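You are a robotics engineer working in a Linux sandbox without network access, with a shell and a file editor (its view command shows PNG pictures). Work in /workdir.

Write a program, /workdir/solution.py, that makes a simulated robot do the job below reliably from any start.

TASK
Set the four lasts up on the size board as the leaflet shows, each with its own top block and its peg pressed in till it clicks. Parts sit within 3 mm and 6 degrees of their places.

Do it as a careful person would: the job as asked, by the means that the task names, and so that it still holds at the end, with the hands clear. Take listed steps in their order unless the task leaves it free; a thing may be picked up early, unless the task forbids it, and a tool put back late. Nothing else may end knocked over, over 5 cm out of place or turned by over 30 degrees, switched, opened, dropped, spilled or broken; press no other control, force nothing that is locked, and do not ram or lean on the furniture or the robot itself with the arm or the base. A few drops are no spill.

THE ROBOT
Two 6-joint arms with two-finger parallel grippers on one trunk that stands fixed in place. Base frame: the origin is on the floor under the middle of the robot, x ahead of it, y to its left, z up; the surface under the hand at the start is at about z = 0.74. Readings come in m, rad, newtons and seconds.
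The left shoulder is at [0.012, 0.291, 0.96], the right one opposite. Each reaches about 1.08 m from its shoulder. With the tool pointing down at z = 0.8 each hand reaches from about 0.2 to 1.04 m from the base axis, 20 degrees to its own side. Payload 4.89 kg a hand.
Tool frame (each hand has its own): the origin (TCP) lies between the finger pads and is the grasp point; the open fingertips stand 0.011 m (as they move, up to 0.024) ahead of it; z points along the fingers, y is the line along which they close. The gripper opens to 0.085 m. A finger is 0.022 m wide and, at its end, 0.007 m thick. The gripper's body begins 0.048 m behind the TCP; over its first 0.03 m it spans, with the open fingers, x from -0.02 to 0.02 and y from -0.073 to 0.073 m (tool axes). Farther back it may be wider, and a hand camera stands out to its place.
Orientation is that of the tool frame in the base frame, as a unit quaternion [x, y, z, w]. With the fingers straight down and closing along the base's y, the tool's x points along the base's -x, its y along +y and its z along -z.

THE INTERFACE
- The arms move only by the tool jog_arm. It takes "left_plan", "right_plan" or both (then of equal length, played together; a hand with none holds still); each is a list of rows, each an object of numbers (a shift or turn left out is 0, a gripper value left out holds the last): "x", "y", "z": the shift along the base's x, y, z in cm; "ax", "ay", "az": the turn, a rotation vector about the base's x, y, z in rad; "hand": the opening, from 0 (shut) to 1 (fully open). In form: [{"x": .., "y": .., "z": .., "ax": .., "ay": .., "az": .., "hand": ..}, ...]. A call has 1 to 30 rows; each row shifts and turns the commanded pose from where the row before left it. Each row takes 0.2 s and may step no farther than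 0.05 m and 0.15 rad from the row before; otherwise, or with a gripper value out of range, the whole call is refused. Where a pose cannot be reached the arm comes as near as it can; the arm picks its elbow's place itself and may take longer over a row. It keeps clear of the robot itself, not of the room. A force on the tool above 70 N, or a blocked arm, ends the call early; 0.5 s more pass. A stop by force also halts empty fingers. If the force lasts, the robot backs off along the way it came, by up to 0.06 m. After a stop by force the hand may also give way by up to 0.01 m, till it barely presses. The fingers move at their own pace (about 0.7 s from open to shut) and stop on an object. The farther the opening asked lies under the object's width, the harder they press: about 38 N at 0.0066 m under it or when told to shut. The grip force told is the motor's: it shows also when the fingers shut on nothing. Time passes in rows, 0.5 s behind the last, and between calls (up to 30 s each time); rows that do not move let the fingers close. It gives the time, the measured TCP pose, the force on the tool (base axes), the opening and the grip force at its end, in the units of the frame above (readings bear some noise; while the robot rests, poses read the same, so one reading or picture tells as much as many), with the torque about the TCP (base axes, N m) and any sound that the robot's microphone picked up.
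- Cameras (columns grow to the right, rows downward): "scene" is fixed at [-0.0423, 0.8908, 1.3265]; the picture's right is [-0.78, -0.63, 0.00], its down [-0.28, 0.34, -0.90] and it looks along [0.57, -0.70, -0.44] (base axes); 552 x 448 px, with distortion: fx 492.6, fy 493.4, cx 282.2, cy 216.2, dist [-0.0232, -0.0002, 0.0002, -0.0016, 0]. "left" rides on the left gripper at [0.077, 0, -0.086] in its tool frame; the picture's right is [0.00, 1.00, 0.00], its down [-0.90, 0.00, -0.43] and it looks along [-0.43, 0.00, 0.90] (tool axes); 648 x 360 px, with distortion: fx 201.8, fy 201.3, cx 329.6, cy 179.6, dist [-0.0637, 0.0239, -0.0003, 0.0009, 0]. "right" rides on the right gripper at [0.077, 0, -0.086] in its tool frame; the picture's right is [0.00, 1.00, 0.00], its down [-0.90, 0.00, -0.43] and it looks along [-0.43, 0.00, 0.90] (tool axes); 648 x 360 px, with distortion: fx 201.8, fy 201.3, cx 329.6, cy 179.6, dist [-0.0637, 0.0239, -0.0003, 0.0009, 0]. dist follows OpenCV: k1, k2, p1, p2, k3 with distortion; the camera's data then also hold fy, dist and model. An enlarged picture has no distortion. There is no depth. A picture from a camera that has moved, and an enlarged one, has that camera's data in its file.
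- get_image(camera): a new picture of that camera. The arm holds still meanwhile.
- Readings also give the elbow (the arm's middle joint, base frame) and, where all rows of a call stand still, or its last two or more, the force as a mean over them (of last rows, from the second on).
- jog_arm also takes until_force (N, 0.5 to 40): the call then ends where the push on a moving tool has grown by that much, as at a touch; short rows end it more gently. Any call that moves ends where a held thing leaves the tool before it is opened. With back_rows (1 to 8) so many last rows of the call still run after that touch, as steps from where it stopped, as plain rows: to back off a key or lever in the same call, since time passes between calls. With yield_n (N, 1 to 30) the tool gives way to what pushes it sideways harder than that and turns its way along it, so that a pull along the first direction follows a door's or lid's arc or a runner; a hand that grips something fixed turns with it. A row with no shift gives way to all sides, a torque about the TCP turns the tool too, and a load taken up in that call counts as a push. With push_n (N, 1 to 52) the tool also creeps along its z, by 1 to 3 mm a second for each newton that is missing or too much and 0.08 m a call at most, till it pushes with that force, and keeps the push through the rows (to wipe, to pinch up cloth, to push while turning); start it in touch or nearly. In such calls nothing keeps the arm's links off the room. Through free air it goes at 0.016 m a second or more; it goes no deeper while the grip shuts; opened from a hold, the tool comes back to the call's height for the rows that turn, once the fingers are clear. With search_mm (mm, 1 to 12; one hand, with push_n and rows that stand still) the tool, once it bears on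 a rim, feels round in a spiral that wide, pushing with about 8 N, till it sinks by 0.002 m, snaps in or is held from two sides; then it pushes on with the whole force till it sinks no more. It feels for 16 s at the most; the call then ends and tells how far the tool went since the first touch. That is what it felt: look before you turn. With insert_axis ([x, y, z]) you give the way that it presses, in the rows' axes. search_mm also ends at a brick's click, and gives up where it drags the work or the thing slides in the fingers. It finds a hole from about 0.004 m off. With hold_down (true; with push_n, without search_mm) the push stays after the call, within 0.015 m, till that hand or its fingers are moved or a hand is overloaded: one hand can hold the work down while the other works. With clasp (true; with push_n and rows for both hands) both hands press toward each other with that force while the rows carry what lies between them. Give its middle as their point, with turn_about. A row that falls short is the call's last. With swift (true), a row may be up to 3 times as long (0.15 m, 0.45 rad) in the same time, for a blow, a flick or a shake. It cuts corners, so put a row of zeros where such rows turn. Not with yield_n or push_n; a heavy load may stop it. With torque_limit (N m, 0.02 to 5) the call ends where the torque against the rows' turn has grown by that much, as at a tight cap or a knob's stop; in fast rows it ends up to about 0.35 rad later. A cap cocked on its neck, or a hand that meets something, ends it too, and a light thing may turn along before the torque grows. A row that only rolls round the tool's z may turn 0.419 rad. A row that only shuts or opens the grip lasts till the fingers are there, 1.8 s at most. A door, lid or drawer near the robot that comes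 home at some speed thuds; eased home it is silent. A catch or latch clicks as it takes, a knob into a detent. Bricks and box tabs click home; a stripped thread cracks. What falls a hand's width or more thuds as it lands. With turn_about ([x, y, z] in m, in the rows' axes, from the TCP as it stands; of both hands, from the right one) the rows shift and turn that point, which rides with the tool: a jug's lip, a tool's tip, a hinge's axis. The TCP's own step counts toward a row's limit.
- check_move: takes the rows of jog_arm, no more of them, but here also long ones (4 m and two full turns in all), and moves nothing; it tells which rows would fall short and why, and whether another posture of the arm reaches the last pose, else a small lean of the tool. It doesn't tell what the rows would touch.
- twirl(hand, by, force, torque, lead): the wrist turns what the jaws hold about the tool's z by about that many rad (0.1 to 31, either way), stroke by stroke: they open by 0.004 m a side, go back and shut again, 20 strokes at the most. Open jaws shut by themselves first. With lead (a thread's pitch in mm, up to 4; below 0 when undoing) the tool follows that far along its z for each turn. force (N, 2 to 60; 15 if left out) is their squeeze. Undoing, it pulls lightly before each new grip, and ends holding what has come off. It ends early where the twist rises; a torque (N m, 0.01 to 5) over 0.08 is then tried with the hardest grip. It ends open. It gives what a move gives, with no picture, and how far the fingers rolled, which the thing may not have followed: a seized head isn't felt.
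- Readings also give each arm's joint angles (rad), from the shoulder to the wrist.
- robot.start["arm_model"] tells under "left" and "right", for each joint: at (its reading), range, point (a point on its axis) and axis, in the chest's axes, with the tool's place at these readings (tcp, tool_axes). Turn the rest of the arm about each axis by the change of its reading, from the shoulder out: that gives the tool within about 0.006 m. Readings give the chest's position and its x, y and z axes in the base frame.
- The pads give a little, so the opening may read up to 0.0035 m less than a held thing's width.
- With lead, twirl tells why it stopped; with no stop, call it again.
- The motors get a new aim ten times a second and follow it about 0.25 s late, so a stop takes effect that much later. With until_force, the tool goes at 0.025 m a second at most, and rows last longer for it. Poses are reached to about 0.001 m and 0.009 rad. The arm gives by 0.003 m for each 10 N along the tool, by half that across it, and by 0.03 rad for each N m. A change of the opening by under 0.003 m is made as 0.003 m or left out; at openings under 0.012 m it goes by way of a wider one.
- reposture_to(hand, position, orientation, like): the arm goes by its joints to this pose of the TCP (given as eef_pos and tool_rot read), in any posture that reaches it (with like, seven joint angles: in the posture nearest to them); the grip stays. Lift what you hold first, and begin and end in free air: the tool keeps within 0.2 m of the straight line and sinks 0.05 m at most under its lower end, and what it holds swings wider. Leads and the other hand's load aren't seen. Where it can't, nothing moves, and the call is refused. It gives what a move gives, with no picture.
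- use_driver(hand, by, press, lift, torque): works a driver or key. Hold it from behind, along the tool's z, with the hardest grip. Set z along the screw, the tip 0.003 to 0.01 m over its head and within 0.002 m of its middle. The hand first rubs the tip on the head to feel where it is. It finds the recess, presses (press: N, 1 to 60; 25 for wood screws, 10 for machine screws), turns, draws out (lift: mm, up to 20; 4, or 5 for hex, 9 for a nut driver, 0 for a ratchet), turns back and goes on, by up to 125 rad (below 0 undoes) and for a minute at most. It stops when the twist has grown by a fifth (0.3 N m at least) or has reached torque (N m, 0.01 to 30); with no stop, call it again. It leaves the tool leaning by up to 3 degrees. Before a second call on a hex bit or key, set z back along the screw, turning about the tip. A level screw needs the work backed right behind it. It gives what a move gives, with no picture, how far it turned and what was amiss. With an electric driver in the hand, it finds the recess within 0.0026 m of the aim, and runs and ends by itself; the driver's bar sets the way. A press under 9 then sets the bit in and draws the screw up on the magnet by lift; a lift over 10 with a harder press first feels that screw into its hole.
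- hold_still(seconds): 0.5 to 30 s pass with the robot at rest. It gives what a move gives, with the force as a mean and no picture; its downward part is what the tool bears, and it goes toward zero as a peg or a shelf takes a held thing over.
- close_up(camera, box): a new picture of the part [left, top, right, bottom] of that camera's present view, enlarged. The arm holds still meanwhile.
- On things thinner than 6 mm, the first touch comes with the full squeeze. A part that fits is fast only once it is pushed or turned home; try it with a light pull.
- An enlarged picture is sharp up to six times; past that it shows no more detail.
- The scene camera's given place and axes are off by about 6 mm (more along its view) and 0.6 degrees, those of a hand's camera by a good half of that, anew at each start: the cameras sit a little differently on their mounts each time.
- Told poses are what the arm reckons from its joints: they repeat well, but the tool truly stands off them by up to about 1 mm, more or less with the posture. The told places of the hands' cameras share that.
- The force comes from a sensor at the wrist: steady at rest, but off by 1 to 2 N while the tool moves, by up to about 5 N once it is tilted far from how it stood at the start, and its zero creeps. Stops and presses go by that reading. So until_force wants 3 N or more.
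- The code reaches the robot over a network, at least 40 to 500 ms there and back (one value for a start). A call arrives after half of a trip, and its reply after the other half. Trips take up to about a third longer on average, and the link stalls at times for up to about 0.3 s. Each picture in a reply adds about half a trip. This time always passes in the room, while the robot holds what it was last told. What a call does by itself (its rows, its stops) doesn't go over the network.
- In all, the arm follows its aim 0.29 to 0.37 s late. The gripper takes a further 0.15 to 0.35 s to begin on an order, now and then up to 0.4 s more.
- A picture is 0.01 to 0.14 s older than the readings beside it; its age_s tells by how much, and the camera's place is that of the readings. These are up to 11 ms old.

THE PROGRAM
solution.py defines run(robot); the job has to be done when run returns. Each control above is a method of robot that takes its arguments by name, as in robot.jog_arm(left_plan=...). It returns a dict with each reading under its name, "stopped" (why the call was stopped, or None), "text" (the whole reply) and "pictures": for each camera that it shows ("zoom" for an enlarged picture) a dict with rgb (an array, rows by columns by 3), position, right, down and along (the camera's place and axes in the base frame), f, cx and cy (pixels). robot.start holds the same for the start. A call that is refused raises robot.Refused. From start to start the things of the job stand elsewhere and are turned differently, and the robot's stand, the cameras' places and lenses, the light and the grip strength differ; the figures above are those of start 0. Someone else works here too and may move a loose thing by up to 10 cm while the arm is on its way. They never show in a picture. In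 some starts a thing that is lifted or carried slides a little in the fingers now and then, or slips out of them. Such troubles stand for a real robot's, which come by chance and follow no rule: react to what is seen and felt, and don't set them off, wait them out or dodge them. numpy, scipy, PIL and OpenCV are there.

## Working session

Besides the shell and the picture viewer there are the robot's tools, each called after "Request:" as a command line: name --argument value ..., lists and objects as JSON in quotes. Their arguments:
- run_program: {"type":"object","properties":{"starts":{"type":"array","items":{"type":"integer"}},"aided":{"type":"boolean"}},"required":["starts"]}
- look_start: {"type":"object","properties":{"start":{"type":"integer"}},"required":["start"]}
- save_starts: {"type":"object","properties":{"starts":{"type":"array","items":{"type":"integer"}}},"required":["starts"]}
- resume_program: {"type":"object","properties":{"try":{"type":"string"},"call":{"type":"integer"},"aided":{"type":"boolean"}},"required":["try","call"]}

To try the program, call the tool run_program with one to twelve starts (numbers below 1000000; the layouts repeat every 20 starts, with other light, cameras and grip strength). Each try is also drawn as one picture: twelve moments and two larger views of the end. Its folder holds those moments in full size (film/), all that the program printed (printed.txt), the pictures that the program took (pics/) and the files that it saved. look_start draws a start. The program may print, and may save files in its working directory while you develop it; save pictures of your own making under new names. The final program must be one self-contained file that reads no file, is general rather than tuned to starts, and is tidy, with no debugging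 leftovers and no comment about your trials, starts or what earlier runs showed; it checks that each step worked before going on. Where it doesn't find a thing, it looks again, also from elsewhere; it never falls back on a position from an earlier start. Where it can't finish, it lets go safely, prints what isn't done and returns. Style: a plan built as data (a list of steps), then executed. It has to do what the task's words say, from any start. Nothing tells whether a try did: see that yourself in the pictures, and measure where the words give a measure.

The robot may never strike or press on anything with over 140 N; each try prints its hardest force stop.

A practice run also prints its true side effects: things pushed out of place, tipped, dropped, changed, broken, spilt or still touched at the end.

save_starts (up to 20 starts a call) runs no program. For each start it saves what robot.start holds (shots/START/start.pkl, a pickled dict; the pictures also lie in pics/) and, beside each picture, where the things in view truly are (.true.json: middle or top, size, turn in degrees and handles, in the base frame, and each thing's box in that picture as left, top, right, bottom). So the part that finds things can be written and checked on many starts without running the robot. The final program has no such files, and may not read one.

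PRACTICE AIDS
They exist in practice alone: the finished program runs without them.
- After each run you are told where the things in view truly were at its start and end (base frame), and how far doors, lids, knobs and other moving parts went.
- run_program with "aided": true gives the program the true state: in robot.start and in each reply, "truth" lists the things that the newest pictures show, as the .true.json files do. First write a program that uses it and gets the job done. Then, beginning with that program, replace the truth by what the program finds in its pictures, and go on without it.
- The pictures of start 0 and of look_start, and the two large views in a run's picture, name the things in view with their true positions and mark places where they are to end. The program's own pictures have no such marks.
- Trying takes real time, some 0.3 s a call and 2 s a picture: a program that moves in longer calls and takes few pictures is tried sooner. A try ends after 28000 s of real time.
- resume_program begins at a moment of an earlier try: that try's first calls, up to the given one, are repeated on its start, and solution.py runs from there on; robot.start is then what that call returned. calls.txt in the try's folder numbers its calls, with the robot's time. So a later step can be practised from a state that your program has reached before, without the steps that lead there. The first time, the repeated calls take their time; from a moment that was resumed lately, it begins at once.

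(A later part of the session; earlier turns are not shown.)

Request:
run_program --starts '[40,43,44,55]' --aided true

```text
start 40: the program crashed; ended at 5 s after 3 calls; force stops 0; side effects: none; picture: runs/013_start40/film.png
truly, at the start (base frame, m): red-toed last middle [0.497, -0.225, 0.77], turned -43.0 degrees; red-striped top block middle [0.782, 0.526, 0.758], turned 90.0 degrees; yellow-toed last middle [0.701, 0.301, 0.773], turned -17.0 degrees; yellow-striped top block middle [0.744, -0.307, 0.759], turned 172.0 degrees; blue-toed last middle [0.859, -0.414, 0.775], turned 65.0 degrees; blue-striped top block middle [0.669, 0.579, 0.761], turned -155.0 degrees; white-toed last middle [0.481, 0.445, 0.778], turned -14.0 degrees; white-striped top block middle [0.703, -0.201, 0.762], turned 105.0 degrees; locking peg middle [0.754, 0.441, 0.746], turned -85.0 degrees; locking peg middle [0.543, -0.376, 0.746], turned 119.0 degrees; locking peg middle [0.639, -0.393, 0.778], turned -90.0 degrees; locking peg middle [0.695, 0.473, 0.78], turned -90.0 degrees
truly, at the end (base frame, m): red-toed last middle [0.497, -0.225, 0.77], turned -43.0 degrees; red-striped top block middle [0.782, 0.526, 0.758], turned 90.0 degrees; yellow-toed last middle [0.701, 0.301, 0.773], turned -17.0 degrees; yellow-striped top block middle [0.744, -0.307, 0.759], turned 172.0 degrees; blue-toed last middle [0.859, -0.414, 0.775], turned 65.0 degrees; blue-striped top block middle [0.669, 0.579, 0.761], turned -155.0 degrees; white-toed last middle [0.481, 0.445, 0.778], turned -14.0 degrees; white-striped top block middle [0.703, -0.201, 0.762], turned 105.0 degrees; locking peg middle [0.754, 0.441, 0.746], turned -85.0 degrees; locking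 peg middle [0.543, -0.376, 0.746], turned 119.0 degrees; locking peg middle [0.639, -0.393, 0.778], turned -90.0 degrees; locking peg middle [0.695, 0.473, 0.78], turned -90.0 degrees; last leaflet middle [0.925, 0.026, 0.873], turned -92.0 degrees
Traceback (most recent call last):
  File "solution.py", line 1509, in run
    try: _run(robot)
         ~~~~^^^^^^^
  File "solution.py", line 1436, in run
    job.take_stock()
    ~~~~~~~~~~~~~~^^
  File "solution.py", line 1251, in take_stock
    self.find_board(arm)
    ~~~~~~~~~~~~~~~^^^^^
  File "solution.py", line 1185, in find_board
    view = arm.picture(area(aim, 0.7, 1.2))
  File "solution.py", line 1460, in picture
    v=_pic(self,points); v.n=len(REC); REC.append(dict(side=self.side,pic=dict(rgb=cv2.imencode('.png',np.uint8(v.raw))[1],position=v.told[:3,3],right=v.told[:3,0],down=v.told[:3,1],along=v.told[:3,2],f=v.f,cx=v.middle[0],cy=v.middle[1]),tool=v.tool,opening=self.opening,mount=self.mount,balance=self.balance,hold=self.hold,load=self.load and self.load.name,poses=[t.pose for t in [JOB.board,JOB.leaflet]+JOB.loose],fitted=[t.fitted for t in [JOB.board,JOB.leaflet]+JOB.loose],truth=getattr(self.robot,'last',{}).get('truth'),fits=[])); return v
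                                                                                                                                                                                                                                                                                                                                                                                                                                                                                                   ^^^^^^^^^^^^^^^^^^^^^^^^^^^^^^^^^
AttributeError: 'function' object has no attribute 'get'

start 43: the program crashed; ended at 6 s after 3 calls; force stops 0; side effects: none; picture: runs/013_start43/film.png
truly, at the start (base frame, m): red-toed last middle [0.802, -0.274, 0.77], turned 136.0 degrees; red-striped top block middle [0.787, 0.414, 0.758], turned 44.0 degrees; yellow-toed last middle [0.506, 0.339, 0.773], turned 2.0 degrees; yellow-striped top block middle [0.646, -0.431, 0.759], turned -150.0 degrees; blue-toed last middle [0.492, -0.224, 0.775], turned -167.0 degrees; blue-striped top block middle [0.611, 0.618, 0.761], turned 85.0 degrees; white-toed last middle [0.605, 0.431, 0.778], turned -2.0 degrees; white-striped top block middle [0.666, -0.24, 0.762], turned -5.0 degrees; locking peg middle [0.504, 0.521, 0.746], turned 163.0 degrees; locking peg middle [0.524, -0.378, 0.746], turned 162.0 degrees; locking peg middle [0.589, -0.343, 0.778], turned -90.0 degrees; locking peg middle [0.645, 0.523, 0.78], turned -90.0 degrees; last leaflet middle [0.872, 0.073, 0.873], turned -90.0 degrees
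truly, at the end (base frame, m): red-toed last middle [0.802, -0.274, 0.77], turned 136.0 degrees; red-striped top block middle [0.787, 0.414, 0.758], turned 44.0 degrees; yellow-toed last middle [0.506, 0.339, 0.773], turned 2.0 degrees; yellow-striped top block middle [0.646, -0.431, 0.759], turned -150.0 degrees; blue-toed last middle [0.492, -0.224, 0.775], turned -167.0 degrees; blue-striped top block middle [0.611, 0.618, 0.761], turned 85.0 degrees; white-toed last middle [0.605, 0.431, 0.778], turned -2.0 degrees; white-striped top block middle [0.666, -0.24, 0.762], turned -5.0 degrees; locking peg middle [0.504, 0.521, 0.746], turned 163.0 degrees; locking peg middle [0.524, -0.378, 0.746], turned 162.0 degrees; locking peg middle [0.589, -0.343, 0.778], turned -90.0 degrees; locking peg middle [0.645, 0.523, 0.78], turned -90.0 degrees; last leaflet middle [0.872, 0.073, 0.873], turned -90.0 degrees
Traceback (most recent call last):
  File "solution.py", line 1509, in run
    try: _run(robot)
         ~~~~^^^^^^^
  File "solution.py", line 1436, in run
    job.take_stock()
    ~~~~~~~~~~~~~~^^
  File "solution.py", line 1251, in take_stock
    self.find_board(arm)
    ~~~~~~~~~~~~~~~^^^^^
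  File "solution.py", line 1185, in find_board
    view = arm.picture(area(aim, 0.7, 1.2))
  File "solution.py", line 1460, in picture
    v=_pic(self,points); v.n=len(REC); REC.append(dict(side=self.side,pic=dict(rgb=cv2.imencode('.png',np.uint8(v.raw))[1],position=v.told[:3,3],right=v.told[:3,0],down=v.told[:3,1],along=v.told[:3,2],f=v.f,cx=v.middle[0],cy=v.middle[1]),tool=v.tool,opening=self.opening,mount=self.mount,balance=self.balance,hold=self.hold,load=self.load and self.load.name,poses=[t.pose for t in [JOB.board,JOB.leaflet]+JOB.loose],fitted=[t.fitted for t in [JOB.board,JOB.leaflet]+JOB.loose],truth=getattr(self.robot,'last',{}).get('truth'),fits=[])); return v
                                                                                                                                                                                                                                                                                                                                                                                                                                                                                                   ^^^^^^^^^^^^^^^^^^^^^^^^^^^^^^^^^
AttributeError: 'function' object has no attribute 'get'

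start 44: the program crashed; ended at 5 s after 3 calls; force stops 0; side effects: none; picture: runs/013_start44/film.png
truly, at the start (base frame, m): red-toed last middle [0.506, -0.231, 0.77], turned -12.0 degrees; red-striped top block middle [0.707, 0.633, 0.758], turned 80.0 degrees; yellow-toed last middle [0.485, 0.326, 0.773], turned 177.0 degrees; yellow-striped top block middle [0.727, -0.373, 0.759], turned -46.0 degrees; blue-toed last middle [0.606, -0.126, 0.775], turned -179.0 degrees; blue-striped top block middle [0.708, 0.346, 0.761], turned -127.0 degrees; white-toed last middle [0.69, 0.449, 0.778], turned 2.0 degrees; white-striped top block middle [0.546, -0.449, 0.762], turned 21.0 degrees; locking peg middle [0.54, 0.466, 0.746], turned 70.0 degrees; locking peg middle [0.763, -0.189, 0.746], turned 75.0 degrees; locking peg middle [0.589, -0.343, 0.778], turned -90.0 degrees; locking peg middle [0.645, 0.523, 0.78], turned -90.0 degrees; last leaflet middle [0.876, 0.101, 0.873], turned -90.0 degrees
truly, at the end (base frame, m): red-toed last middle [0.506, -0.231, 0.77], turned -12.0 degrees; red-striped top block middle [0.707, 0.633, 0.758], turned 80.0 degrees; yellow-toed last middle [0.485, 0.326, 0.773], turned 177.0 degrees; yellow-striped top block middle [0.727, -0.373, 0.759], turned -46.0 degrees; blue-toed last middle [0.606, -0.126, 0.775], turned -179.0 degrees; blue-striped top block middle [0.708, 0.346, 0.761], turned -127.0 degrees; white-toed last middle [0.69, 0.449, 0.778], turned 2.0 degrees; white-striped top block middle [0.546, -0.449, 0.762], turned 21.0 degrees; locking peg middle [0.54, 0.466, 0.746], turned 70.0 degrees; locking peg middle [0.763, -0.189, 0.746], turned 75.0 degrees; locking peg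 middle [0.589, -0.343, 0.778], turned -90.0 degrees; locking peg middle [0.645, 0.523, 0.78], turned -90.0 degrees; last leaflet middle [0.876, 0.101, 0.873], turned -90.0 degrees
Traceback (most recent call last):
  File "solution.py", line 1509, in run
    try: _run(robot)
         ~~~~^^^^^^^
  File "solution.py", line 1436, in run
    job.take_stock()
    ~~~~~~~~~~~~~~^^
  File "solution.py", line 1251, in take_stock
    self.find_board(arm)
    ~~~~~~~~~~~~~~~^^^^^
  File "solution.py", line 1185, in find_board
    view = arm.picture(area(aim, 0.7, 1.2))
  File "solution.py", line 1460, in picture
    v=_pic(self,points); v.n=len(REC); REC.append(dict(side=self.side,pic=dict(rgb=cv2.imencode('.png',np.uint8(v.raw))[1],position=v.told[:3,3],right=v.told[:3,0],down=v.told[:3,1],along=v.told[:3,2],f=v.f,cx=v.middle[0],cy=v.middle[1]),tool=v.tool,opening=self.opening,mount=self.mount,balance=self.balance,hold=self.hold,load=self.load and self.load.name,poses=[t.pose for t in [JOB.board,JOB.leaflet]+JOB.loose],fitted=[t.fitted for t in [JOB.board,JOB.leaflet]+JOB.loose],truth=getattr(self.robot,'last',{}).get('truth'),fits=[])); return v
                                                                                                                                                                                                                                                                                                                                                                                                                                                                                                   ^^^^^^^^^^^^^^^^^^^^^^^^^^^^^^^^^
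AttributeError: 'function' object has no attribute 'get'

start 55: the program crashed; ended at 5 s after 3 calls; force stops 0; side effects: none; picture: runs/013_start55/film.png
truly, at the start (base frame, m): red-toed last middle [0.558, -0.325, 0.77], turned -10.0 degrees; red-striped top block middle [0.666, 0.269, 0.758], turned 137.0 degrees; yellow-toed last middle [0.749, 0.566, 0.773], turned 15.0 degrees; yellow-striped top block middle [0.749, -0.331, 0.759], turned 12.0 degrees; blue-toed last middle [0.736, -0.201, 0.775], turned 7.0 degrees; blue-striped top block middle [0.768, 0.292, 0.761], turned -177.0 degrees; white-toed last middle [0.512, 0.308, 0.778], turned -153.0 degrees; white-striped top block middle [0.807, -0.486, 0.762], turned -154.0 degrees; locking peg middle [0.849, 0.301, 0.746], turned -25.0 degrees; locking peg middle [0.602, -0.48, 0.746], turned -143.0 degrees; locking peg middle [0.689, -0.393, 0.778], turned -90.0 degrees; locking peg middle [0.745, 0.473, 0.78], turned -90.0 degrees; last leaflet middle [0.977, 0.07, 0.873], turned -91.0 degrees
truly, at the end (base frame, m): red-toed last middle [0.558, -0.325, 0.77], turned -10.0 degrees; red-striped top block middle [0.666, 0.269, 0.758], turned 137.0 degrees; yellow-toed last middle [0.749, 0.566, 0.773], turned 15.0 degrees; yellow-striped top block middle [0.749, -0.331, 0.759], turned 12.0 degrees; blue-toed last middle [0.736, -0.201, 0.775], turned 7.0 degrees; blue-striped top block middle [0.768, 0.292, 0.761], turned -177.0 degrees; white-toed last middle [0.512, 0.308, 0.778], turned -153.0 degrees; white-striped top block middle [0.807, -0.486, 0.762], turned -154.0 degrees; locking peg middle [0.849, 0.301, 0.746], turned -25.0 degrees; locking peg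 middle [0.602, -0.48, 0.746], turned -143.0 degrees; locking peg middle [0.689, -0.393, 0.778], turned -90.0 degrees; locking peg middle [0.745, 0.473, 0.78], turned -90.0 degrees
Traceback (most recent call last):
  File "solution.py", line 1509, in run
    try: _run(robot)
         ~~~~^^^^^^^
  File "solution.py", line 1436, in run
    job.take_stock()
    ~~~~~~~~~~~~~~^^
  File "solution.py", line 1251, in take_stock
    self.find_board(arm)
    ~~~~~~~~~~~~~~~^^^^^
  File "solution.py", line 1185, in find_board
    view = arm.picture(area(aim, 0.7, 1.2))
  File "solution.py", line 1460, in picture
    v=_pic(self,points); v.n=len(REC); REC.append(dict(side=self.side,pic=dict(rgb=cv2.imencode('.png',np.uint8(v.raw))[1],position=v.told[:3,3],right=v.told[:3,0],down=v.told[:3,1],along=v.told[:3,2],f=v.f,cx=v.middle[0],cy=v.middle[1]),tool=v.tool,opening=self.opening,mount=self.mount,balance=self.balance,hold=self.hold,load=self.load and self.load.name,poses=[t.pose for t in [JOB.board,JOB.leaflet]+JOB.loose],fitted=[t.fitted for t in [JOB.board,JOB.leaflet]+JOB.loose],truth=getattr(self.robot,'last',{}).get('truth'),fits=[])); return v
                                                                                                                                                                                                                                                                                                                                                                                                                                                                                                   ^^^^^^^^^^^^^^^^^^^^^^^^^^^^^^^^^
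AttributeError: 'function' object has no attribute 'get'
```

```bash
cd /workdir && ls && wc -l src/*.py dev/*.py && cat dev/dbg.py && cat src/j_job.py
```

```text
dev
pics
runs
shots
solution.py
src
start0
    83 src/a_head.py
    91 src/b1_shape.py
    27 src/b2_table.py
   120 src/b3_parts.py
    44 src/b4_hand.py
   143 src/c_view.py
   149 src/d_fit.py
   152 src/e_arm.py
    68 src/f_things.py
   111 src/g_parts.py
    93 src/h_plan.py
   178 src/i_scene.py
   186 src/j_job.py
     3 dev/build.py
    62 dev/cal0.py
    55 dev/cal1.py
    17 dev/calf.py
    26 dev/carve.py
    12 dev/colstat.py
    14 dev/data0.py
    61 dev/dbg.py
    16 dev/det.py
    55 dev/exlib.py
    36 dev/fitboard.py
    91 dev/fitmodel.py
    18 dev/handviz.py
    71 dev/lib.py
    20 dev/marks.py
    12 dev/mont.py
    21 dev/orth.py
    15 dev/orth2.py
    19 dev/paintstat.py
    27 dev/plantest.py
    22 dev/prep.py
     7 dev/t1.py
    13 dev/tr.py
    23 dev/x1.py
    44 dev/x2.py
    62 dev/x3.py
  2267 total
import pickle,time,sys
np.set_printoptions(suppress=True,precision=2,linewidth=200)
REC=[]; QUIET=[0]
def d6(a,b):
    d=difference(a,b); return np.r_[d[:3]*1000,np.degrees(d[3:])].round(1)
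_vi=View.__init__
def vi(self,picture,*a): _vi(self,picture,*a); self.raw=picture['rgb']; self.n=None; self.drawn=None
View.__init__=vi
_pic=Arm.picture
def picture(self,points):
    v=_pic(self,points); v.n=len(REC); REC.append(dict(side=self.side,pic=dict(rgb=cv2.imencode('.png',np.uint8(v.raw))[1],position=v.told[:3,3],right=v.told[:3,0],down=v.told[:3,1],along=v.told[:3,2],f=v.f,cx=v.middle[0],cy=v.middle[1]),tool=v.tool,opening=self.opening,mount=self.mount,balance=self.balance,hold=self.hold,load=self.load and self.load.name,poses=[t.pose for t in [JOB.board,JOB.leaflet]+JOB.loose],fitted=[t.fitted for t in [JOB.board,JOB.leaflet]+JOB.loose],truth=getattr(self.robot,'last',{}).get('truth'),fits=[])); return v
Arm.picture=picture
_re=Thing.refit
def refit(self,pose,views,others,twists=ON_TABLE,reach=None):
    f=_re(self,pose,views,others,twists,reach); who=sys._getframe(1).f_code.co_name
    if who in('confirm','check','sight_base'):
        REC[views[0].n]['fits'].append((who,self.name,pose,f.pose)); print('  #%d %s %s %.2f %.2f'%(views[0].n,who,self.name,f.score,f.seen),d6(pose,f.pose))
    if who=='refit': QUIET.append(f)
    return f
Thing.refit=refit
_mh=Job.measure_hold
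def mh(self,arm,view,*a,**k):
    h=arm.hold; del QUIET[:]
    try: return _mh(self,arm,view,*a,**k)
    finally:
        c=frame(place(inverse(h),(0,0,0.013))); REC[view.n]['fits'].append(('hold',arm.load.name,arm.pose@h,arm.pose@arm.hold))
        print('  #%d hold %.2f/%.2f'%(view.n,QUIET[0].score,max(q.score for q in QUIET)),d6(h@c,arm.hold@c),'open %.1f'%(arm.opening*1000))
Job.measure_hold=mh
_feel=Arm.feel
def feel(self,end,*a,**k):
    t=_feel(self,end,*a,**k); print('  feel',sys._getframe(1).f_code.co_name,t,d6(end,self.pose)[:3],self.force); return t
Arm.feel=feel
_note=Arm.note
def note(self,reply):
    _note(self,reply)
    for k in reply:
        if 'sound' in k and reply[k]: print('  SOUND',k,reply[k],'t',reply['t'])
    if reply['stopped'] and 'as much as was asked' not in reply['stopped']: print('  STOP',reply['stopped'][:90],self.pose[:3,3],'t',reply['t'])
Arm.note=note
_pu=Job.pick_up
def pu(self,part,pick):
    g=pick.grip; print('==',part.name,pick.arm.side,'cost %.1f tilt %d cam %s w %.0f'%(pick.cost,np.degrees(angle_between((part.pose@g.onto)[:3,2],-Z)),'t' if g.held[0,0]>0 else 'h',g.width*1000),part.centre.round(3),'t',pick.arm.reply['t'])
    return _pu(self,part,pick)
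Job.pick_up=pu
_find=Workplace.find
def find(self,thing,views,fallen=False):
    r=_find(self,thing,views,fallen)
    if fallen or not r or sys._getframe(1).f_code.co_name=='review':
        print('  find',thing.name,r,[v.n for v in views],(thing.centre.round(3).tolist(),'up',thing.pose[2,:3]) if r else '')
        if r:
            for v in views: REC[v.n]['fits'].append(('find',thing.name,thing.pose,thing.pose))
    return r
Workplace.find=find
_wi=Workplace.__init__
def wi(self,robot):
    global JOB; JOB=self; _wi(self,robot)
Workplace.__init__=wi
_run=run
def run(robot):
    try: _run(robot)
    finally: pickle.dump(REC,open('log.pkl','wb'))
# ---------------------------------------------------------------- the work

TOUCH = 6    # newtons


class Job(Workplace):
    """What the hands do. Each method checks its own result and raises Setback where it is amiss."""

    def pick_up(self, part, pick):
        arm, grip = pick.arm, pick.grip
        self.travel(arm, shifted(part.pose @ grip.onto, HOVER * Z), pick.opening)
        self.confirm(part, arm)
        grasp = part.pose @ grip.onto
        if strain(arm, grasp, pick.opening, self.relief(part)) == np.inf:
            raise Setback(f"the {part.name} has to be taken another way")
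        arm.go(shifted(grasp, HOVER * Z))
        if arm.feel(grasp, TOUCH):
            if arm.pose[2, 3] > grasp[2, 3] + 3 * MM:
                part.lose(part.centre)
                raise Setback(f"the fingers met something above the {part.name}")
            arm.rise(1.2 * MM)
        arm.load, arm.hold = part, inverse(arm.pose) @ grasp @ inverse(grip.held)
        arm.open_to(0)
        if abs(arm.opening - grip.width) > 7 * MM:
            arm.open_to(pick.opening)
            arm.load = None
            part.lose(part.centre)
            raise Setback(f"the fingers missed the {part.name}")
        arm.rise(HOVER)
        self.measure_hold(arm, arm.picture(place(arm.pose @ arm.hold, part.shape.points)))

    def confirm(self, part, arm):
        """A close look at a part that is about to be touched."""
        view = arm.picture(part.surroundings(0.02))
        found = part.refit(part.pose, [view], self.known(part))
        if found.score < SURE:
            part.lose(part.centre)
            raise Setback(f"the {part.name} is not where it was")
        part.pose = found.pose

    def measure_hold(self, arm, view):
        """Measures how the part sits in the fingers, where it may have swung or slid."""
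        part, tool = arm.load, arm.pose
        pads, others = place(tool, (fingertip(arm.opening) - 0.01) * Z), self.known(arm.load)

        def refit(pose, slide, swing_):
            twists = freedom((slide, MM, slide), (0.03, swing_, 0.04), tool[:3, :3], place(pose, part.shape.centre) - pads)
            return part.refit(pose, [view], others, twists, 6 * MM)

        expected = tool @ arm.hold
        found = refit(expected, MM, part.SAG)
        if found.score < 0.85:
            for x, z, angle in itertools.product((0, -7 * MM, 7 * MM), (0, 7 * MM), (0, -0.2, 0.2)):
                slid = refit(shifted(turned(expected, angle * tool[:3, 1], pads), tool[:3, :3] @ (x, 0, z)), 5 * MM, 0.2)
                if slid.score > found.score + 0.05:
                    found = slid
        if found.score < FAIR:
            raise Setback(f"the {part.name} is not to be seen in the fingers")
        part.pose, arm.hold = found.pose, inverse(tool) @ found.pose

    def sight_base(self, part, view):
        """Where the view shows the thing that a part is fitted to."""
        base = part.base
        found = base.refit(base.pose, [view], self.known(base), freedom((2 * MM, 2 * MM, 0), (0, 0, 0.01)), 4 * MM)
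        if found.score < FAIR:
            raise Setback(f"the {base.name} is not to be seen in its place")
        return found.pose

    def put_in(self, arm, release):
        """Lowers the part in the hand into its place by sight and lets go of it."""
        part, base, grip_width = arm.load, arm.load.base.pose, arm.opening
        release = inverse(base) @ release

        def station(offset):
            return base @ frame(offset) @ release @ inverse(arm.hold)

        self.travel(arm, station(part.STATIONS[0]))
        nudge = np.zeros(3)
        for _ in range(4):
            for offset in part.STATIONS[1:]:
                part.pose = arm.pose @ arm.hold
                view = arm.picture(np.vstack([part.surroundings(0.015), place(base @ part.seat, part.shape.points)]))
                self.measure_hold(arm, view)
                base = self.sight_base(part, view)
                arm.go(station(offset + nudge), shift=0.015)
            end = station(part.STATIONS[-1] * (1, 1, 0) + nudge)
            arm.feel(shifted(end, -4 * MM * Z), TOUCH, 3 * MM)
            if arm.pose[2, 3] < end[2, 3] + part.SHORT:
                part.pose = arm.pose @ arm.hold
                return self.let_go(arm)
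            nudge = 1.2 * MM * unit(arm.force * (1, 1, 0))
            arm.go(station(part.STATIONS[1]), shift=0.01)
        raise Setback(f"the {part.name} does not go in")

    def put_down(self, arm, release):
        """Sets the part in the hand on the table."""
        part = arm.load
        self.travel(arm, shifted(release @ inverse(arm.hold), 0.03 * Z))
        arm.feel(shifted(arm.pose, -0.045 * Z), TOUCH)
        part.pose = shifted(frame(release[:3, 3]), 0 * Z) @ frame(rotation=release[:3, :3])
        self.let_go(arm)

    def let_go(self, arm):
        arm.open_to(min(arm.opening + RELEASE_GAP, FULL_OPENING))
        arm.load = None
        arm.rise(0.055)

    def check(self, part, views):
        """Sees whether a part sits in its place."""
        seat = self.sight_base(part, views[0]) @ part.seat
        found = part.refit(seat, views, self.known(part), NEARLY_LEVEL, 4 * MM)
        part.fitted = found.score > FAIR and part.gap(found.pose, seat) < 2.8 * MM
        part.pose = found.pose
        if not part.fitted:
            part.lose(part.centre)
            raise Setback(f"the {part.name} does not sit in its place")

    def bring(self, part):
        """Carries a part to its place, or to the table where it has to be gripped anew."""
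        if part.pose is None:
            self.locate(part)
        relief = self.relief(part)
        choices = picks(self.arms, part, part.pose, relief)
        direct = best_move(choices, [(part.base.pose @ pose, 0) for pose in part.releases()], relief)
        move = direct
        if direct.cost > 4.5:
            move = min(direct, stopover_move(self.arms, choices, part, part.centre, self.board, relief), key=lambda move: move.cost)
        if not move.pick:
            raise Setback(f"there is no way to take the {part.name}")
        arm = move.pick.arm
        self.pick_up(part, move.pick)
        if move is not direct:
            return self.put_down(arm, move.release)
        self.put_in(arm, move.release)
        if isinstance(part, Peg):
            self.press(part, arm)
        else:
            self.check(part, [arm.picture(part.surroundings(0.02))])

    def press(self, peg, arm):
        home = arm.rolled(place(peg.base.pose @ peg.seat, (HEAD_LENGTH + fingertip(0)) * Z), -Z, 0)
        self.travel(arm, shifted(home, (peg.length - peg.ENTRY + 0.015) * Z), 0)
        arm.picture(peg.surroundings(0.03))
        t = arm.feel(shifted(home, -4 * MM * Z), 4)
        print(' head', t, d6(home, arm.pose), arm.force)
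        for F in (10, 20, 35):
            arm.jog(5 * [{}], push_n=F)
            print(' push', F, d6(home, arm.pose), arm.force, {k: x for k, x in arm.reply.items() if 'sound' in k})
        arm.rise(0.06)
        arm.open_to(0.04)
        peg.pose = peg.base.pose @ peg.seat
        self.check(peg, [arm.picture(peg.surroundings(0.02))])

    def recover(self):
        """After a setback: notes what has left the fingers, and sets down what is still in them."""
        for arm in self.arms:
            if arm.load:
                part = arm.load
                arm.open_to(0)
                if arm.opening < 4 * MM:
                    arm.load = None
                    part.lose(arm.pose[:3, 3])
                    continue
                relief, grip = self.relief(part), Grip(inverse(arm.hold), None, arm.opening, 0)
                move = stopover_move(self.arms, [Pick(0, arm, grip, 0)], part, arm.pose[:3, 3], self.board, relief)
                self.put_down(arm, move.release)


Step = namedtuple("Step", "name act done")
TRIES = 6


def run(robot):
    job = Job(robot)
    job.take_stock()
    for part in job.parts:
        for _ in range(TRIES):
            try:
                job.bring(part)
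            except Setback as setback:
                print("SETBACK", setback)
                job.recover()
            if part.fitted:
                break
    for arm in job.arms:
        job.park(arm)
```

```bash
cd /workdir && cat src/a_head.py src/b1_shape.py src/b2_table.py src/b3_parts.py src/b4_hand.py
```

```text
"""Sets four shoe lasts up on the size board: lasts into their pockets, top blocks onto
the lasts, pegs through the blocks till they click.

Things are found by fitting their shapes to the edges in the hand cameras' pictures.
Lengths are in metres unless a name or comment says mm; a pose is a 4 x 4 matrix.
"""
import functools
import itertools
from collections import namedtuple

import cv2
import numpy as np
from scipy.spatial import ConvexHull, cKDTree
from scipy.spatial.transform import Rotation

MM = 0.001
TABLE = 0.74
COLOURS = ("white", "blue", "yellow", "red")
HANDS = ("left", "right")
X, Y, Z = np.eye(3)


# ---------------------------------------------------------------- poses

def turn(vector):
    return Rotation.from_rotvec(vector).as_matrix()


def rotvec(matrix):
    return Rotation.from_matrix(matrix[:3, :3]).as_rotvec()


def frame(position=(0, 0, 0), rotation=np.eye(3)):
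    pose = np.eye(4)
    pose[:3, :3], pose[:3, 3] = rotation, position
    return pose


def inverse(pose):
    return frame(-pose[:3, :3].T @ pose[:3, 3], pose[:3, :3].T)


def place(pose, points):
    return np.asarray(points) @ pose[:3, :3].T + pose[:3, 3]


def shifted(pose, offset):
    return frame(offset) @ pose


def turned(pose, vector, about):
    return frame(about, turn(vector)) @ frame(-np.asarray(about)) @ pose


def difference(start, end):
    """The shift and the turn from one pose to another, in the base frame."""
    return np.r_[end[:3, 3] - start[:3, 3], rotvec(end[:3, :3] @ start[:3, :3].T)]


def unit(vector):
    return vector / np.maximum(np.linalg.norm(vector, axis=-1, keepdims=True), 1e-12)


def wrap(angle):
    return (angle + np.pi) % (2 * np.pi) - np.pi


def angle_between(a, b):
    return float(np.arccos(np.clip(unit(a) @ unit(b), -1, 1)))


def swing(a, b):
    """The shortest turn that takes direction a to direction b."""
    axis = np.cross(a, b)
    if np.linalg.norm(axis) < 1e-9:
        axis = np.cross(a, X if abs(a[0]) < 0.9 else Y)
    return turn(unit(axis) * angle_between(a, b))


def heading(vector):
    return float(np.arctan2(vector[1], vector[0]))


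# ---------------------------------------------------------------- shapes

class Shape:
    """A closed triangle mesh with the lines that show on it.

    lofts: (rings, paints) each; rings are closed sections of equal length, paints name
    the colour between one ring and the next. marks: (line, surface normal or zeros, cue) each;
    walking along the line, the cue is strong on the left and weak on the right.
    rimmed: whether the silhouette counts among its lines.
    """

    def __init__(self, lofts, marks=(), rimmed=True):
        self.rimmed = rimmed
        points, faces, paints = [], [], []
        for rings, colours in lofts:
            rings = np.asarray(rings)
            count, size = rings.shape[:2]
            index = sum(map(len, points)) + np.arange(count * size).reshape(count, size)
            points.append(rings.reshape(-1, 3))
            following = np.roll(index, -1, axis=1)
            for i, j in itertools.product(range(count - 1), range(size)):
                a, b, c, d = index[i, j], following[i, j], following[i + 1, j], index[i + 1, j]
                faces += [(a, b, c), (a, c, d)]
                paints += 2 * [colours[i] if isinstance(colours[i], str) else colours[i][j]]
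            for ring, paint in ((index[0, ::-1], colours[0]), (index[-1], colours[-1])):
                for j in range(size // 2 - 1):
                    faces += [(ring[j], ring[j + 1], ring[-j - 2]), (ring[j], ring[-j - 2], ring[-j - 1])]
                    paints += 2 * [paint]
        self.points, self.faces, self.paints = np.concatenate(points), np.array(faces), np.array(paints)
        corners = self.points[self.faces]
        self.middles = corners.mean(axis=1)
        spans = np.cross(corners[:, 1] - corners[:, 0], corners[:, 2] - corners[:, 0])
        self.normals, self.areas = unit(spans), np.linalg.norm(spans, axis=1) / 2
        owner = {(face[k], face[(k + 1) % 3]): n for n, face in enumerate(faces) for k in range(3)}
        self.edges = np.array(list(owner))
        self.own_face = np.array(list(owner.values()))
        self.far_face = np.array([owner[b, a] for a, b in owner])
        volumes = np.linalg.det(corners)
        self.centre = volumes @ corners.sum(axis=1) / (4 * volumes.sum())
        self.radius = np.linalg.norm(self.points - self.centre, axis=1).max()
        self.marks = [np.concatenate(column) for column in zip(*(self._mark(*mark) for mark in marks))]
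        self.skin, self.skin_face = self._scatter(600)

    @staticmethod
    def _mark(line, normal, cue):
        line = np.asarray(line, float)
        normals = np.broadcast_to(normal, (len(line) - 1, 3))
        return (line[1:] + line[:-1]) / 2, unit(np.diff(line, axis=0)), normals, np.full(len(normals), cue)

    def _scatter(self, count):
        """Points spread evenly over the surface, and the face of each."""
        steps = (np.arange(count) + 0.5) / count
        face = np.searchsorted(np.cumsum(self.areas), steps * self.areas.sum())
        u, v = (np.outer([0.7548777, 0.5698403], np.arange(count)) + 0.5) % 1
        weights = np.stack([1 - np.sqrt(u), np.sqrt(u) * (1 - v), np.sqrt(u) * v], axis=1)
        return np.einsum("nk,nkd->nd", weights, self.points[self.faces[face]]), face

    def rim(self, eye, spacing):
        """Samples along the edges where the surface turns away from the eye: (edge, fraction)."""
        facing = np.einsum("ij,ij->i", self.normals, eye - self.middles) > 0
        edge = np.flatnonzero(facing[self.own_face] & ~facing[self.far_face])
        ends = self.points[self.edges[edge]]
        reach = np.r_[0, np.cumsum(np.linalg.norm(ends[:, 1] - ends[:, 0], axis=1))]
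        stops = np.arange(spacing / 2, reach[-1], spacing)
        k = np.searchsorted(reach, stops) - 1
        return edge[k], (stops - reach[k]) / (reach[k + 1] - reach[k])

    def hides(self, eye, points, margin=2 * MM):
        """Which of the points lie behind the shape as seen from the eye."""
        front = np.einsum("ij,ij->i", self.normals, eye - self.middles) > 0
        a, b, c = (self.points[self.faces[front, k]] - eye for k in range(3))
        rays = points - eye
        sides = [rays @ np.cross(p, q).T for p, q in ((b, a), (c, b), (a, c))]
        through = (sides[0] > 0) & (sides[1] > 0) & (sides[2] > 0)
        limit = 1 - margin / np.linalg.norm(rays, axis=1)
        nearer = np.einsum("ij,ij->i", a, self.normals[front]) > limit[:, None] * (rays @ self.normals[front].T)
        return (through & nearer).any(axis=1)


def circle(centre, radius, count=16):
    angles = np.linspace(0, 2 * np.pi, count + 1)
    return np.asarray(centre) + radius * np.stack([np.cos(angles), np.sin(angles), 0 * angles], axis=1)


def section_ring(row):
    """A row of LAST_SECTIONS as a closed ring, up the left side and down the right."""
    width, height = np.reshape(row[2:], (-1, 2)).T
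    y = row[1] + np.r_[width, -width[::-1]]
    return np.stack([np.full(len(y), row[0]), y, np.r_[height, height[::-1]]], axis=1)


# Sections through the largest last with its block on, from heel to toe, in mm: x, the middle's y,
# then (half width, height) from the sole up. The other sizes are scaled copies.
LAST_SECTIONS = MM * np.array([
    [-94.5, 0.7, 3.5, 0.0, 3.0, 9.3, 2.0, 20.6, 0.9, 31.8, 1.0, 35.2, 0.8, 38.0, 0.8, 45.1, 0.6, 45.8],
    [-92.5, 0.6, 9.4, 0.0, 9.5, 9.1, 8.4, 20.7, 5.8, 31.8, 4.7, 37.7, 4.6, 43.3, 4.1, 57.6, 3.5, 61.7],
    [-88.5, 0.4, 16.1, 0.0, 16.9, 8.9, 15.9, 20.8, 13.4, 31.8, 10.2, 38.7, 8.3, 45.8, 8.2, 63.9, 8.0, 70.7],
    [-82.0, 0.4, 21.3, 0.0, 22.4, 9.0, 21.4, 20.9, 18.3, 31.8, 14.1, 38.8, 11.5, 46.5, 11.5, 66.1, 10.7, 75.6],
    [-74.0, 0.4, 24.3, 0.0, 26.0, 9.5, 24.6, 20.9, 20.8, 31.8, 16.4, 38.9, 13.1, 46.8, 13.2, 66.7, 12.1, 75.6],
    [-64.0, 0.6, 25.8, 0.0, 27.7, 9.4, 26.1, 21.0, 21.8, 31.8, 17.5, 39.1, 13.9, 47.1, 13.7, 67.0, 13.0, 75.6],
    [-51.0, 1.1, 25.8, 0.0, 27.6, 9.0, 26.4, 21.1, 21.7, 31.8, 17.5, 39.4, 13.9, 47.6, 13.4, 67.4, 13.0, 75.6],
    [-37.8, 1.7, 25.5, 0.0, 27.5, 8.7, 26.3, 20.9, 22.1, 31.8, 17.5, 39.5, 13.9, 47.9, 13.7, 67.6, 13.1, 75.6],
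    [-26.0, 2.1, 25.7, 0.0, 27.5, 8.7, 26.2, 20.8, 22.2, 31.8, 17.8, 39.6, 13.9, 48.0, 13.8, 67.6, 13.4, 75.6],
    [-17.0, 2.5, 25.8, 0.0, 27.7, 8.7, 26.4, 20.8, 22.3, 31.8, 18.0, 39.7, 14.1, 48.0, 13.7, 67.6, 13.4, 75.6],
    [-12.5, 2.7, 26.2, 0.0, 28.0, 8.8, 26.6, 20.9, 22.6, 31.8, 18.4, 39.8, 14.5, 48.1, 14.0, 66.8, 13.3, 74.7],
    [-6.7, 2.7, 27.0, 0.0, 28.6, 9.0, 27.3, 20.9, 22.7, 31.8, 19.2, 40.2, 15.8, 48.7, 14.5, 64.4, 12.8, 71.0],
    [4.9, 2.8, 28.8, 0.0, 30.6, 8.9, 28.8, 20.2, 23.5, 31.8, 21.0, 40.1, 17.9, 48.1, 15.1, 58.2, 12.0, 62.3],
    [14.0, 2.3, 31.2, 0.0, 32.7, 8.4, 30.8, 19.7, 24.7, 31.8, 22.3, 39.1, 19.1, 46.0, 14.8, 52.5, 10.6, 55.6],
    [24.6, 1.5, 33.5, 0.0, 35.2, 7.7, 33.3, 19.4, 26.2, 31.8, 23.2, 36.9, 19.3, 41.9, 14.1, 45.7, 8.7, 47.8],
    [35.0, 0.8, 35.3, 0.0, 36.9, 8.1, 35.1, 18.4, 29.3, 27.7, 24.4, 32.3, 19.0, 35.8, 13.3, 38.4, 7.5, 40.2],
    [46.0, 0.3, 35.6, 0.0, 37.2, 7.0, 35.5, 16.5, 29.6, 24.2, 24.7, 28.2, 18.9, 31.3, 12.9, 33.5, 7.1, 35.0],
    [56.0, -0.3, 34.7, 1.3, 36.5, 6.5, 34.5, 15.0, 28.8, 21.9, 23.8, 25.2, 18.2, 27.9, 12.4, 30.3, 6.5, 31.1],
    [66.3, -0.9, 32.4, 2.7, 34.0, 7.2, 32.0, 14.7, 26.9, 20.3, 22.3, 23.3, 17.1, 25.9, 11.6, 28.0, 5.7, 28.6],
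    [77.0, -1.6, 27.5, 3.9, 28.6, 8.3, 26.9, 14.0, 22.8, 18.4, 19.4, 21.1, 14.9, 22.9, 9.8, 24.5, 4.6, 25.6],
    [86.0, -2.2, 20.3, 5.6, 20.9, 9.6, 19.5, 13.7, 16.5, 16.3, 14.5, 17.9, 11.1, 19.6, 7.1, 20.7, 3.1, 21.4],
    [91.5, -2.7, 11.9, 7.0, 12.0, 9.6, 11.2, 12.4, 9.6, 13.4, 8.7, 14.1, 6.4, 15.0, 4.0, 16.1, 1.4, 16.3],
    [94.5, -3.0, 2.6, 8.0, 2.6, 8.9, 2.6, 10.1, 2.5, 10.2, 2.5, 10.3, 1.6, 10.4, 0.3, 10.9, 0.3, 11.5],
])
NOTCH_BACK, STRIPE, NOTCH_FRONT, TOE_CAP = 7, 11, 14, 18    # rows of LAST_SECTIONS
SEAT, LAST_TOP = 31.8 * MM, 75.6 * MM
PEG_HOLE, THIMBLE = MM * np.array([-23.6, 2.1, 0]), MM * np.array([-62.4, 0.2, 0])
BLOCK_PLAY = 0.6 * MM
SCALE = {"white": 1.0, "blue": 176 / 189, "yellow": 163 / 189, "red": 150 / 189}
HEAD_RADIUS, HEAD_LENGTH, SHAFT_RADIUS, PEG_BITE = 8 * MM, 15 * MM, 3 * MM, 10 * MM
BOARD_SIZE, POCKET_DEPTH, POCKET_PLAY = MM * np.array([235.5, 359.2, 14]), 4 * MM, 0.5 * MM
DOT_X, DOT_RADIUS, DOT_SHIFT, HEEL_X = 16.7 * MM, 9.0 * MM, 13.5 * MM, 35.8 * MM
POCKET_Y = {"white": -131.7 * MM, "blue": -41.6 * MM, "yellow": 46.4 * MM, "red": 131.6 * MM}
HOLDER_SIZE, HOLDER_HOLE, HOLDER_FLOOR = MM * np.array([100, 30, 36]), 28 * MM, 5 * MM
LEAFLET_SIZE, LEAFLET_RIDGE = np.array([0.193, 0.42, 0.265]), 0.145
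TABLE_LOW, TABLE_HIGH = np.array([-0.3, -0.61]), np.array([0.53, 0.61])    # in the board's frame; a wall at +x


def last_rings(colour, first, final, levels=slice(None)):
    return np.array([section_ring(np.r_[row[:2], row[2:].reshape(-1, 2)[levels].ravel()])
                     for row in SCALE[colour] * LAST_SECTIONS[first:final + 1]])


def divided(line, step):
    return [np.linspace(a, b, 2 + int(np.linalg.norm(b - a) / step)) for a, b in zip(line, line[1:])]


def paint_border(ring, toward):
    """Marks along an open run of a ring, between green and a colour that lies toward +x or -x."""
    return [(piece, unit(np.cross(toward * X, piece[1] - piece[0])), "green") for piece in divided(ring[::-toward], 2 * MM)]


def creases(ring):
    """Marks along the sharp edges round a flat end face."""
    return [(piece, np.zeros(3), "shade") for piece in divided(np.vstack([ring, ring[:1]]), 3 * MM)]


def last_shape(colour):
    """Origin: the middle of the sole; x toward the toe."""
    scale, final = SCALE[colour], len(LAST_SECTIONS) - 1
    fore = last_rings(colour, NOTCH_FRONT, final)
    notch = last_rings(colour, NOTCH_BACK, NOTCH_FRONT, slice(3, None))
    thimble = scale * (THIMBLE + LAST_TOP * Z)
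    return Shape(
        [(last_rings(colour, 0, NOTCH_BACK), NOTCH_BACK * ["green"]),
         (last_rings(colour, NOTCH_BACK, NOTCH_FRONT, slice(4)), (NOTCH_FRONT - NOTCH_BACK) * ["green"]),
         (fore, (TOE_CAP - NOTCH_FRONT) * ["green"] + (final - TOE_CAP) * [colour])],
        [(circle(thimble, 6 * MM)[::-1], Z, "green"),
         (circle(thimble, 3.8 * MM)[::-1], Z, "light"),
         (circle(scale * (PEG_HOLE + SEAT * Z), 3.4 * MM)[::-1], Z, "light")]
        + paint_border(fore[TOE_CAP - NOTCH_FRONT], 1) + creases(notch[0]) + creases(notch[-1]))


def block_shape(colour):
    """It shares its last's frame: seated, both have the same pose."""
    rings = last_rings(colour, NOTCH_BACK, NOTCH_FRONT, slice(3, None))
    rings[0, :, 0] += BLOCK_PLAY
    rings[-1, :, 0] -= BLOCK_PLAY
    stripe, paints = STRIPE - NOTCH_BACK, (len(rings) - 1) * ["green"]
    paints[stripe] = 2 * ["green"] + 5 * [colour] + 3 * ["green"]
    return Shape([(rings, paints)],
                 [(circle(SCALE[colour] * (PEG_HOLE + LAST_TOP * Z), 3.7 * MM, 24)[::-1], Z, "light")]
                 + paint_border(rings[stripe, 2:-2], 1) + paint_border(rings[stripe + 1, 2:-2], -1)
                 + creases(rings[0]) + creases(rings[-1]))


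def shaft_length(colour):
    return SCALE[colour] * (LAST_TOP - SEAT) + PEG_BITE


def peg_shape(colour):
    """Origin: the underside of the head; z from the tip toward the head."""
    length = shaft_length(colour)
    shaft = [(1.2 * MM, -length), (SHAFT_RADIUS, 3.5 * MM - length), (SHAFT_RADIUS, 0)]
    head = [(HEAD_RADIUS, 0), (HEAD_RADIUS, HEAD_LENGTH - 1.4 * MM), (HEAD_RADIUS - 1.2 * MM, HEAD_LENGTH)]
    return Shape([([circle(z * Z, radius, 24)[:-1] for radius, z in profile], 2 * [paint])
                  for profile, paint in ((shaft, "steel"), (head, colour))])


def rectangle(x0, x1, y0, y1):
    return np.array([(x0, y0, 0), (x1, y0, 0), (x1, y1, 0), (x0, y1, 0)])


def pocket_pose(colour):
    """Where a last sits, in the board's frame."""
    return frame((HEEL_X - SCALE[colour] * LAST_SECTIONS[0, 0], POCKET_Y[colour], BOARD_SIZE[2] - POCKET_DEPTH))


def dot_place(colour):
    return np.array([DOT_X, POCKET_Y[colour] + DOT_SHIFT, BOARD_SIZE[2]])


def board_shape():
    """Origin: the foot of the near edge's middle; x toward the toes."""
    length, width, height = BOARD_SIZE
    marks = []
    for colour in COLOURS:
        rows = SCALE[colour] * LAST_SECTIONS
        half = rows[:, 2::2].max(axis=1)
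        rim = np.c_[np.r_[rows[:, 0], rows[::-1, 0]], np.r_[rows[:, 1] + half, (rows[:, 1] - half)[::-1]]]
        run = unit(np.roll(rim, -1, axis=0) - np.roll(rim, 1, axis=0))
        rim = np.c_[rim + POCKET_PLAY * run[:, ::-1] * (-1, 1), np.full(len(rim), POCKET_DEPTH)]
        marks += [(place(pocket_pose(colour), np.vstack([rim, rim[:1]])), Z, "light"),
                  (circle(dot_place(colour), DOT_RADIUS, 20), Z, "shade")]
    foot = rectangle(0, length, -width / 2, width / 2)
    return Shape([([foot, foot + height * Z], ["wood"])], marks, rimmed=False)


def holder_shape():
    """Origin: the middle of its foot; x along its two holes."""
    length, width, height = HOLDER_SIZE
    foot = rectangle(-length / 2, length / 2, -width / 2, width / 2)
    return Shape([([foot, foot + height * Z], ["wood"])],
                 [(circle((x, 0, height), 3.5 * MM)[::-1], Z, "light") for x in (-HOLDER_HOLE, HOLDER_HOLE)])


def leaflet_shape():
    """Origin: the middle of its front edge; the sheet leans toward +x."""
    depth, width, height = LEAFLET_SIZE
    rings = [rectangle(part * LEAFLET_RIDGE, depth + part * (LEAFLET_RIDGE + MM - depth), -width / 2, width / 2)
             + part * height * Z for part in np.linspace(0, 1, 25)]
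    return Shape([(rings, 24 * ["paper"])])


# ---------------------------------------------------------------- the hand's shape

DOWN = np.diag([-1.0, 1.0, -1.0])
FULL_OPENING, PAD_HALF_WIDTH = 85 * MM, 11 * MM
CAMERA_PLACE = MM * np.array([77, 0, -86])


def fingertip(opening):
    """How far the fingertips stand ahead of the TCP."""
    return 0.011 + 0.0546 * (np.sqrt(1 - ((opening / 2 - 0.0052) / 0.05715) ** 2) - 0.757)


def finger_boxes(opening):
    """The fingers and the palm as boxes (low corner, high corner) in the tool frame."""
    gap, tip = opening / 2 / MM, fingertip(opening) / MM
    finger = [(11, gap, gap + 7, tip - 38, tip),
              (8, gap + 7, gap + 13.5, tip - 38, tip - 5),
              (19.5, gap - 1, gap + 14, tip - 52, tip - 38),
              (14, gap + 14, gap + 32, tip - 56, tip - 36),
              (14, gap / 2 + 22, 0.6 * gap + 48, -48, tip - 52),
              (19.5, 0.75 * gap - 3, 0.8 * gap + 15, -48, tip - 52)]
    return MM * np.array([box for half, near, far, back, front in finger for box in (
        ((-half, near, back), (half, far, front)), ((-half, -far, back), (half, -near, front)))]
        + [((-20, -73, -100), (20, 73, -48))])


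BODY_BOXES = MM * np.array([((-39, -42, -300), (39, 42, -98)), ((-55, -18, -124), (-30, 18, -79)),
                            ((39, -14, -125), (99, 14, -82))])
WRIST_BALL = 0.065 * unit(np.array([step for step in itertools.product(range(-2, 3), repeat=3) if any(step)]))


def box_points(low, high, spacing):
    axes = [np.linspace(a, b, 2 + int((b - a) / spacing)) for a, b in zip(low, high)]
    grid = np.stack(np.meshgrid(*axes), axis=-1).reshape(-1, 3)
    return grid[(np.isclose(grid, low) | np.isclose(grid, high)).any(axis=1)]


@functools.lru_cache(maxsize=None)
def hand_points(opening):
    """Points on the hand's surface, in the tool frame."""
    boxes = np.concatenate([finger_boxes(opening), BODY_BOXES])
    return np.vstack([box_points(low, high, 6 * MM if high[2] > 0 else 14 * MM) for low, high in boxes])
```

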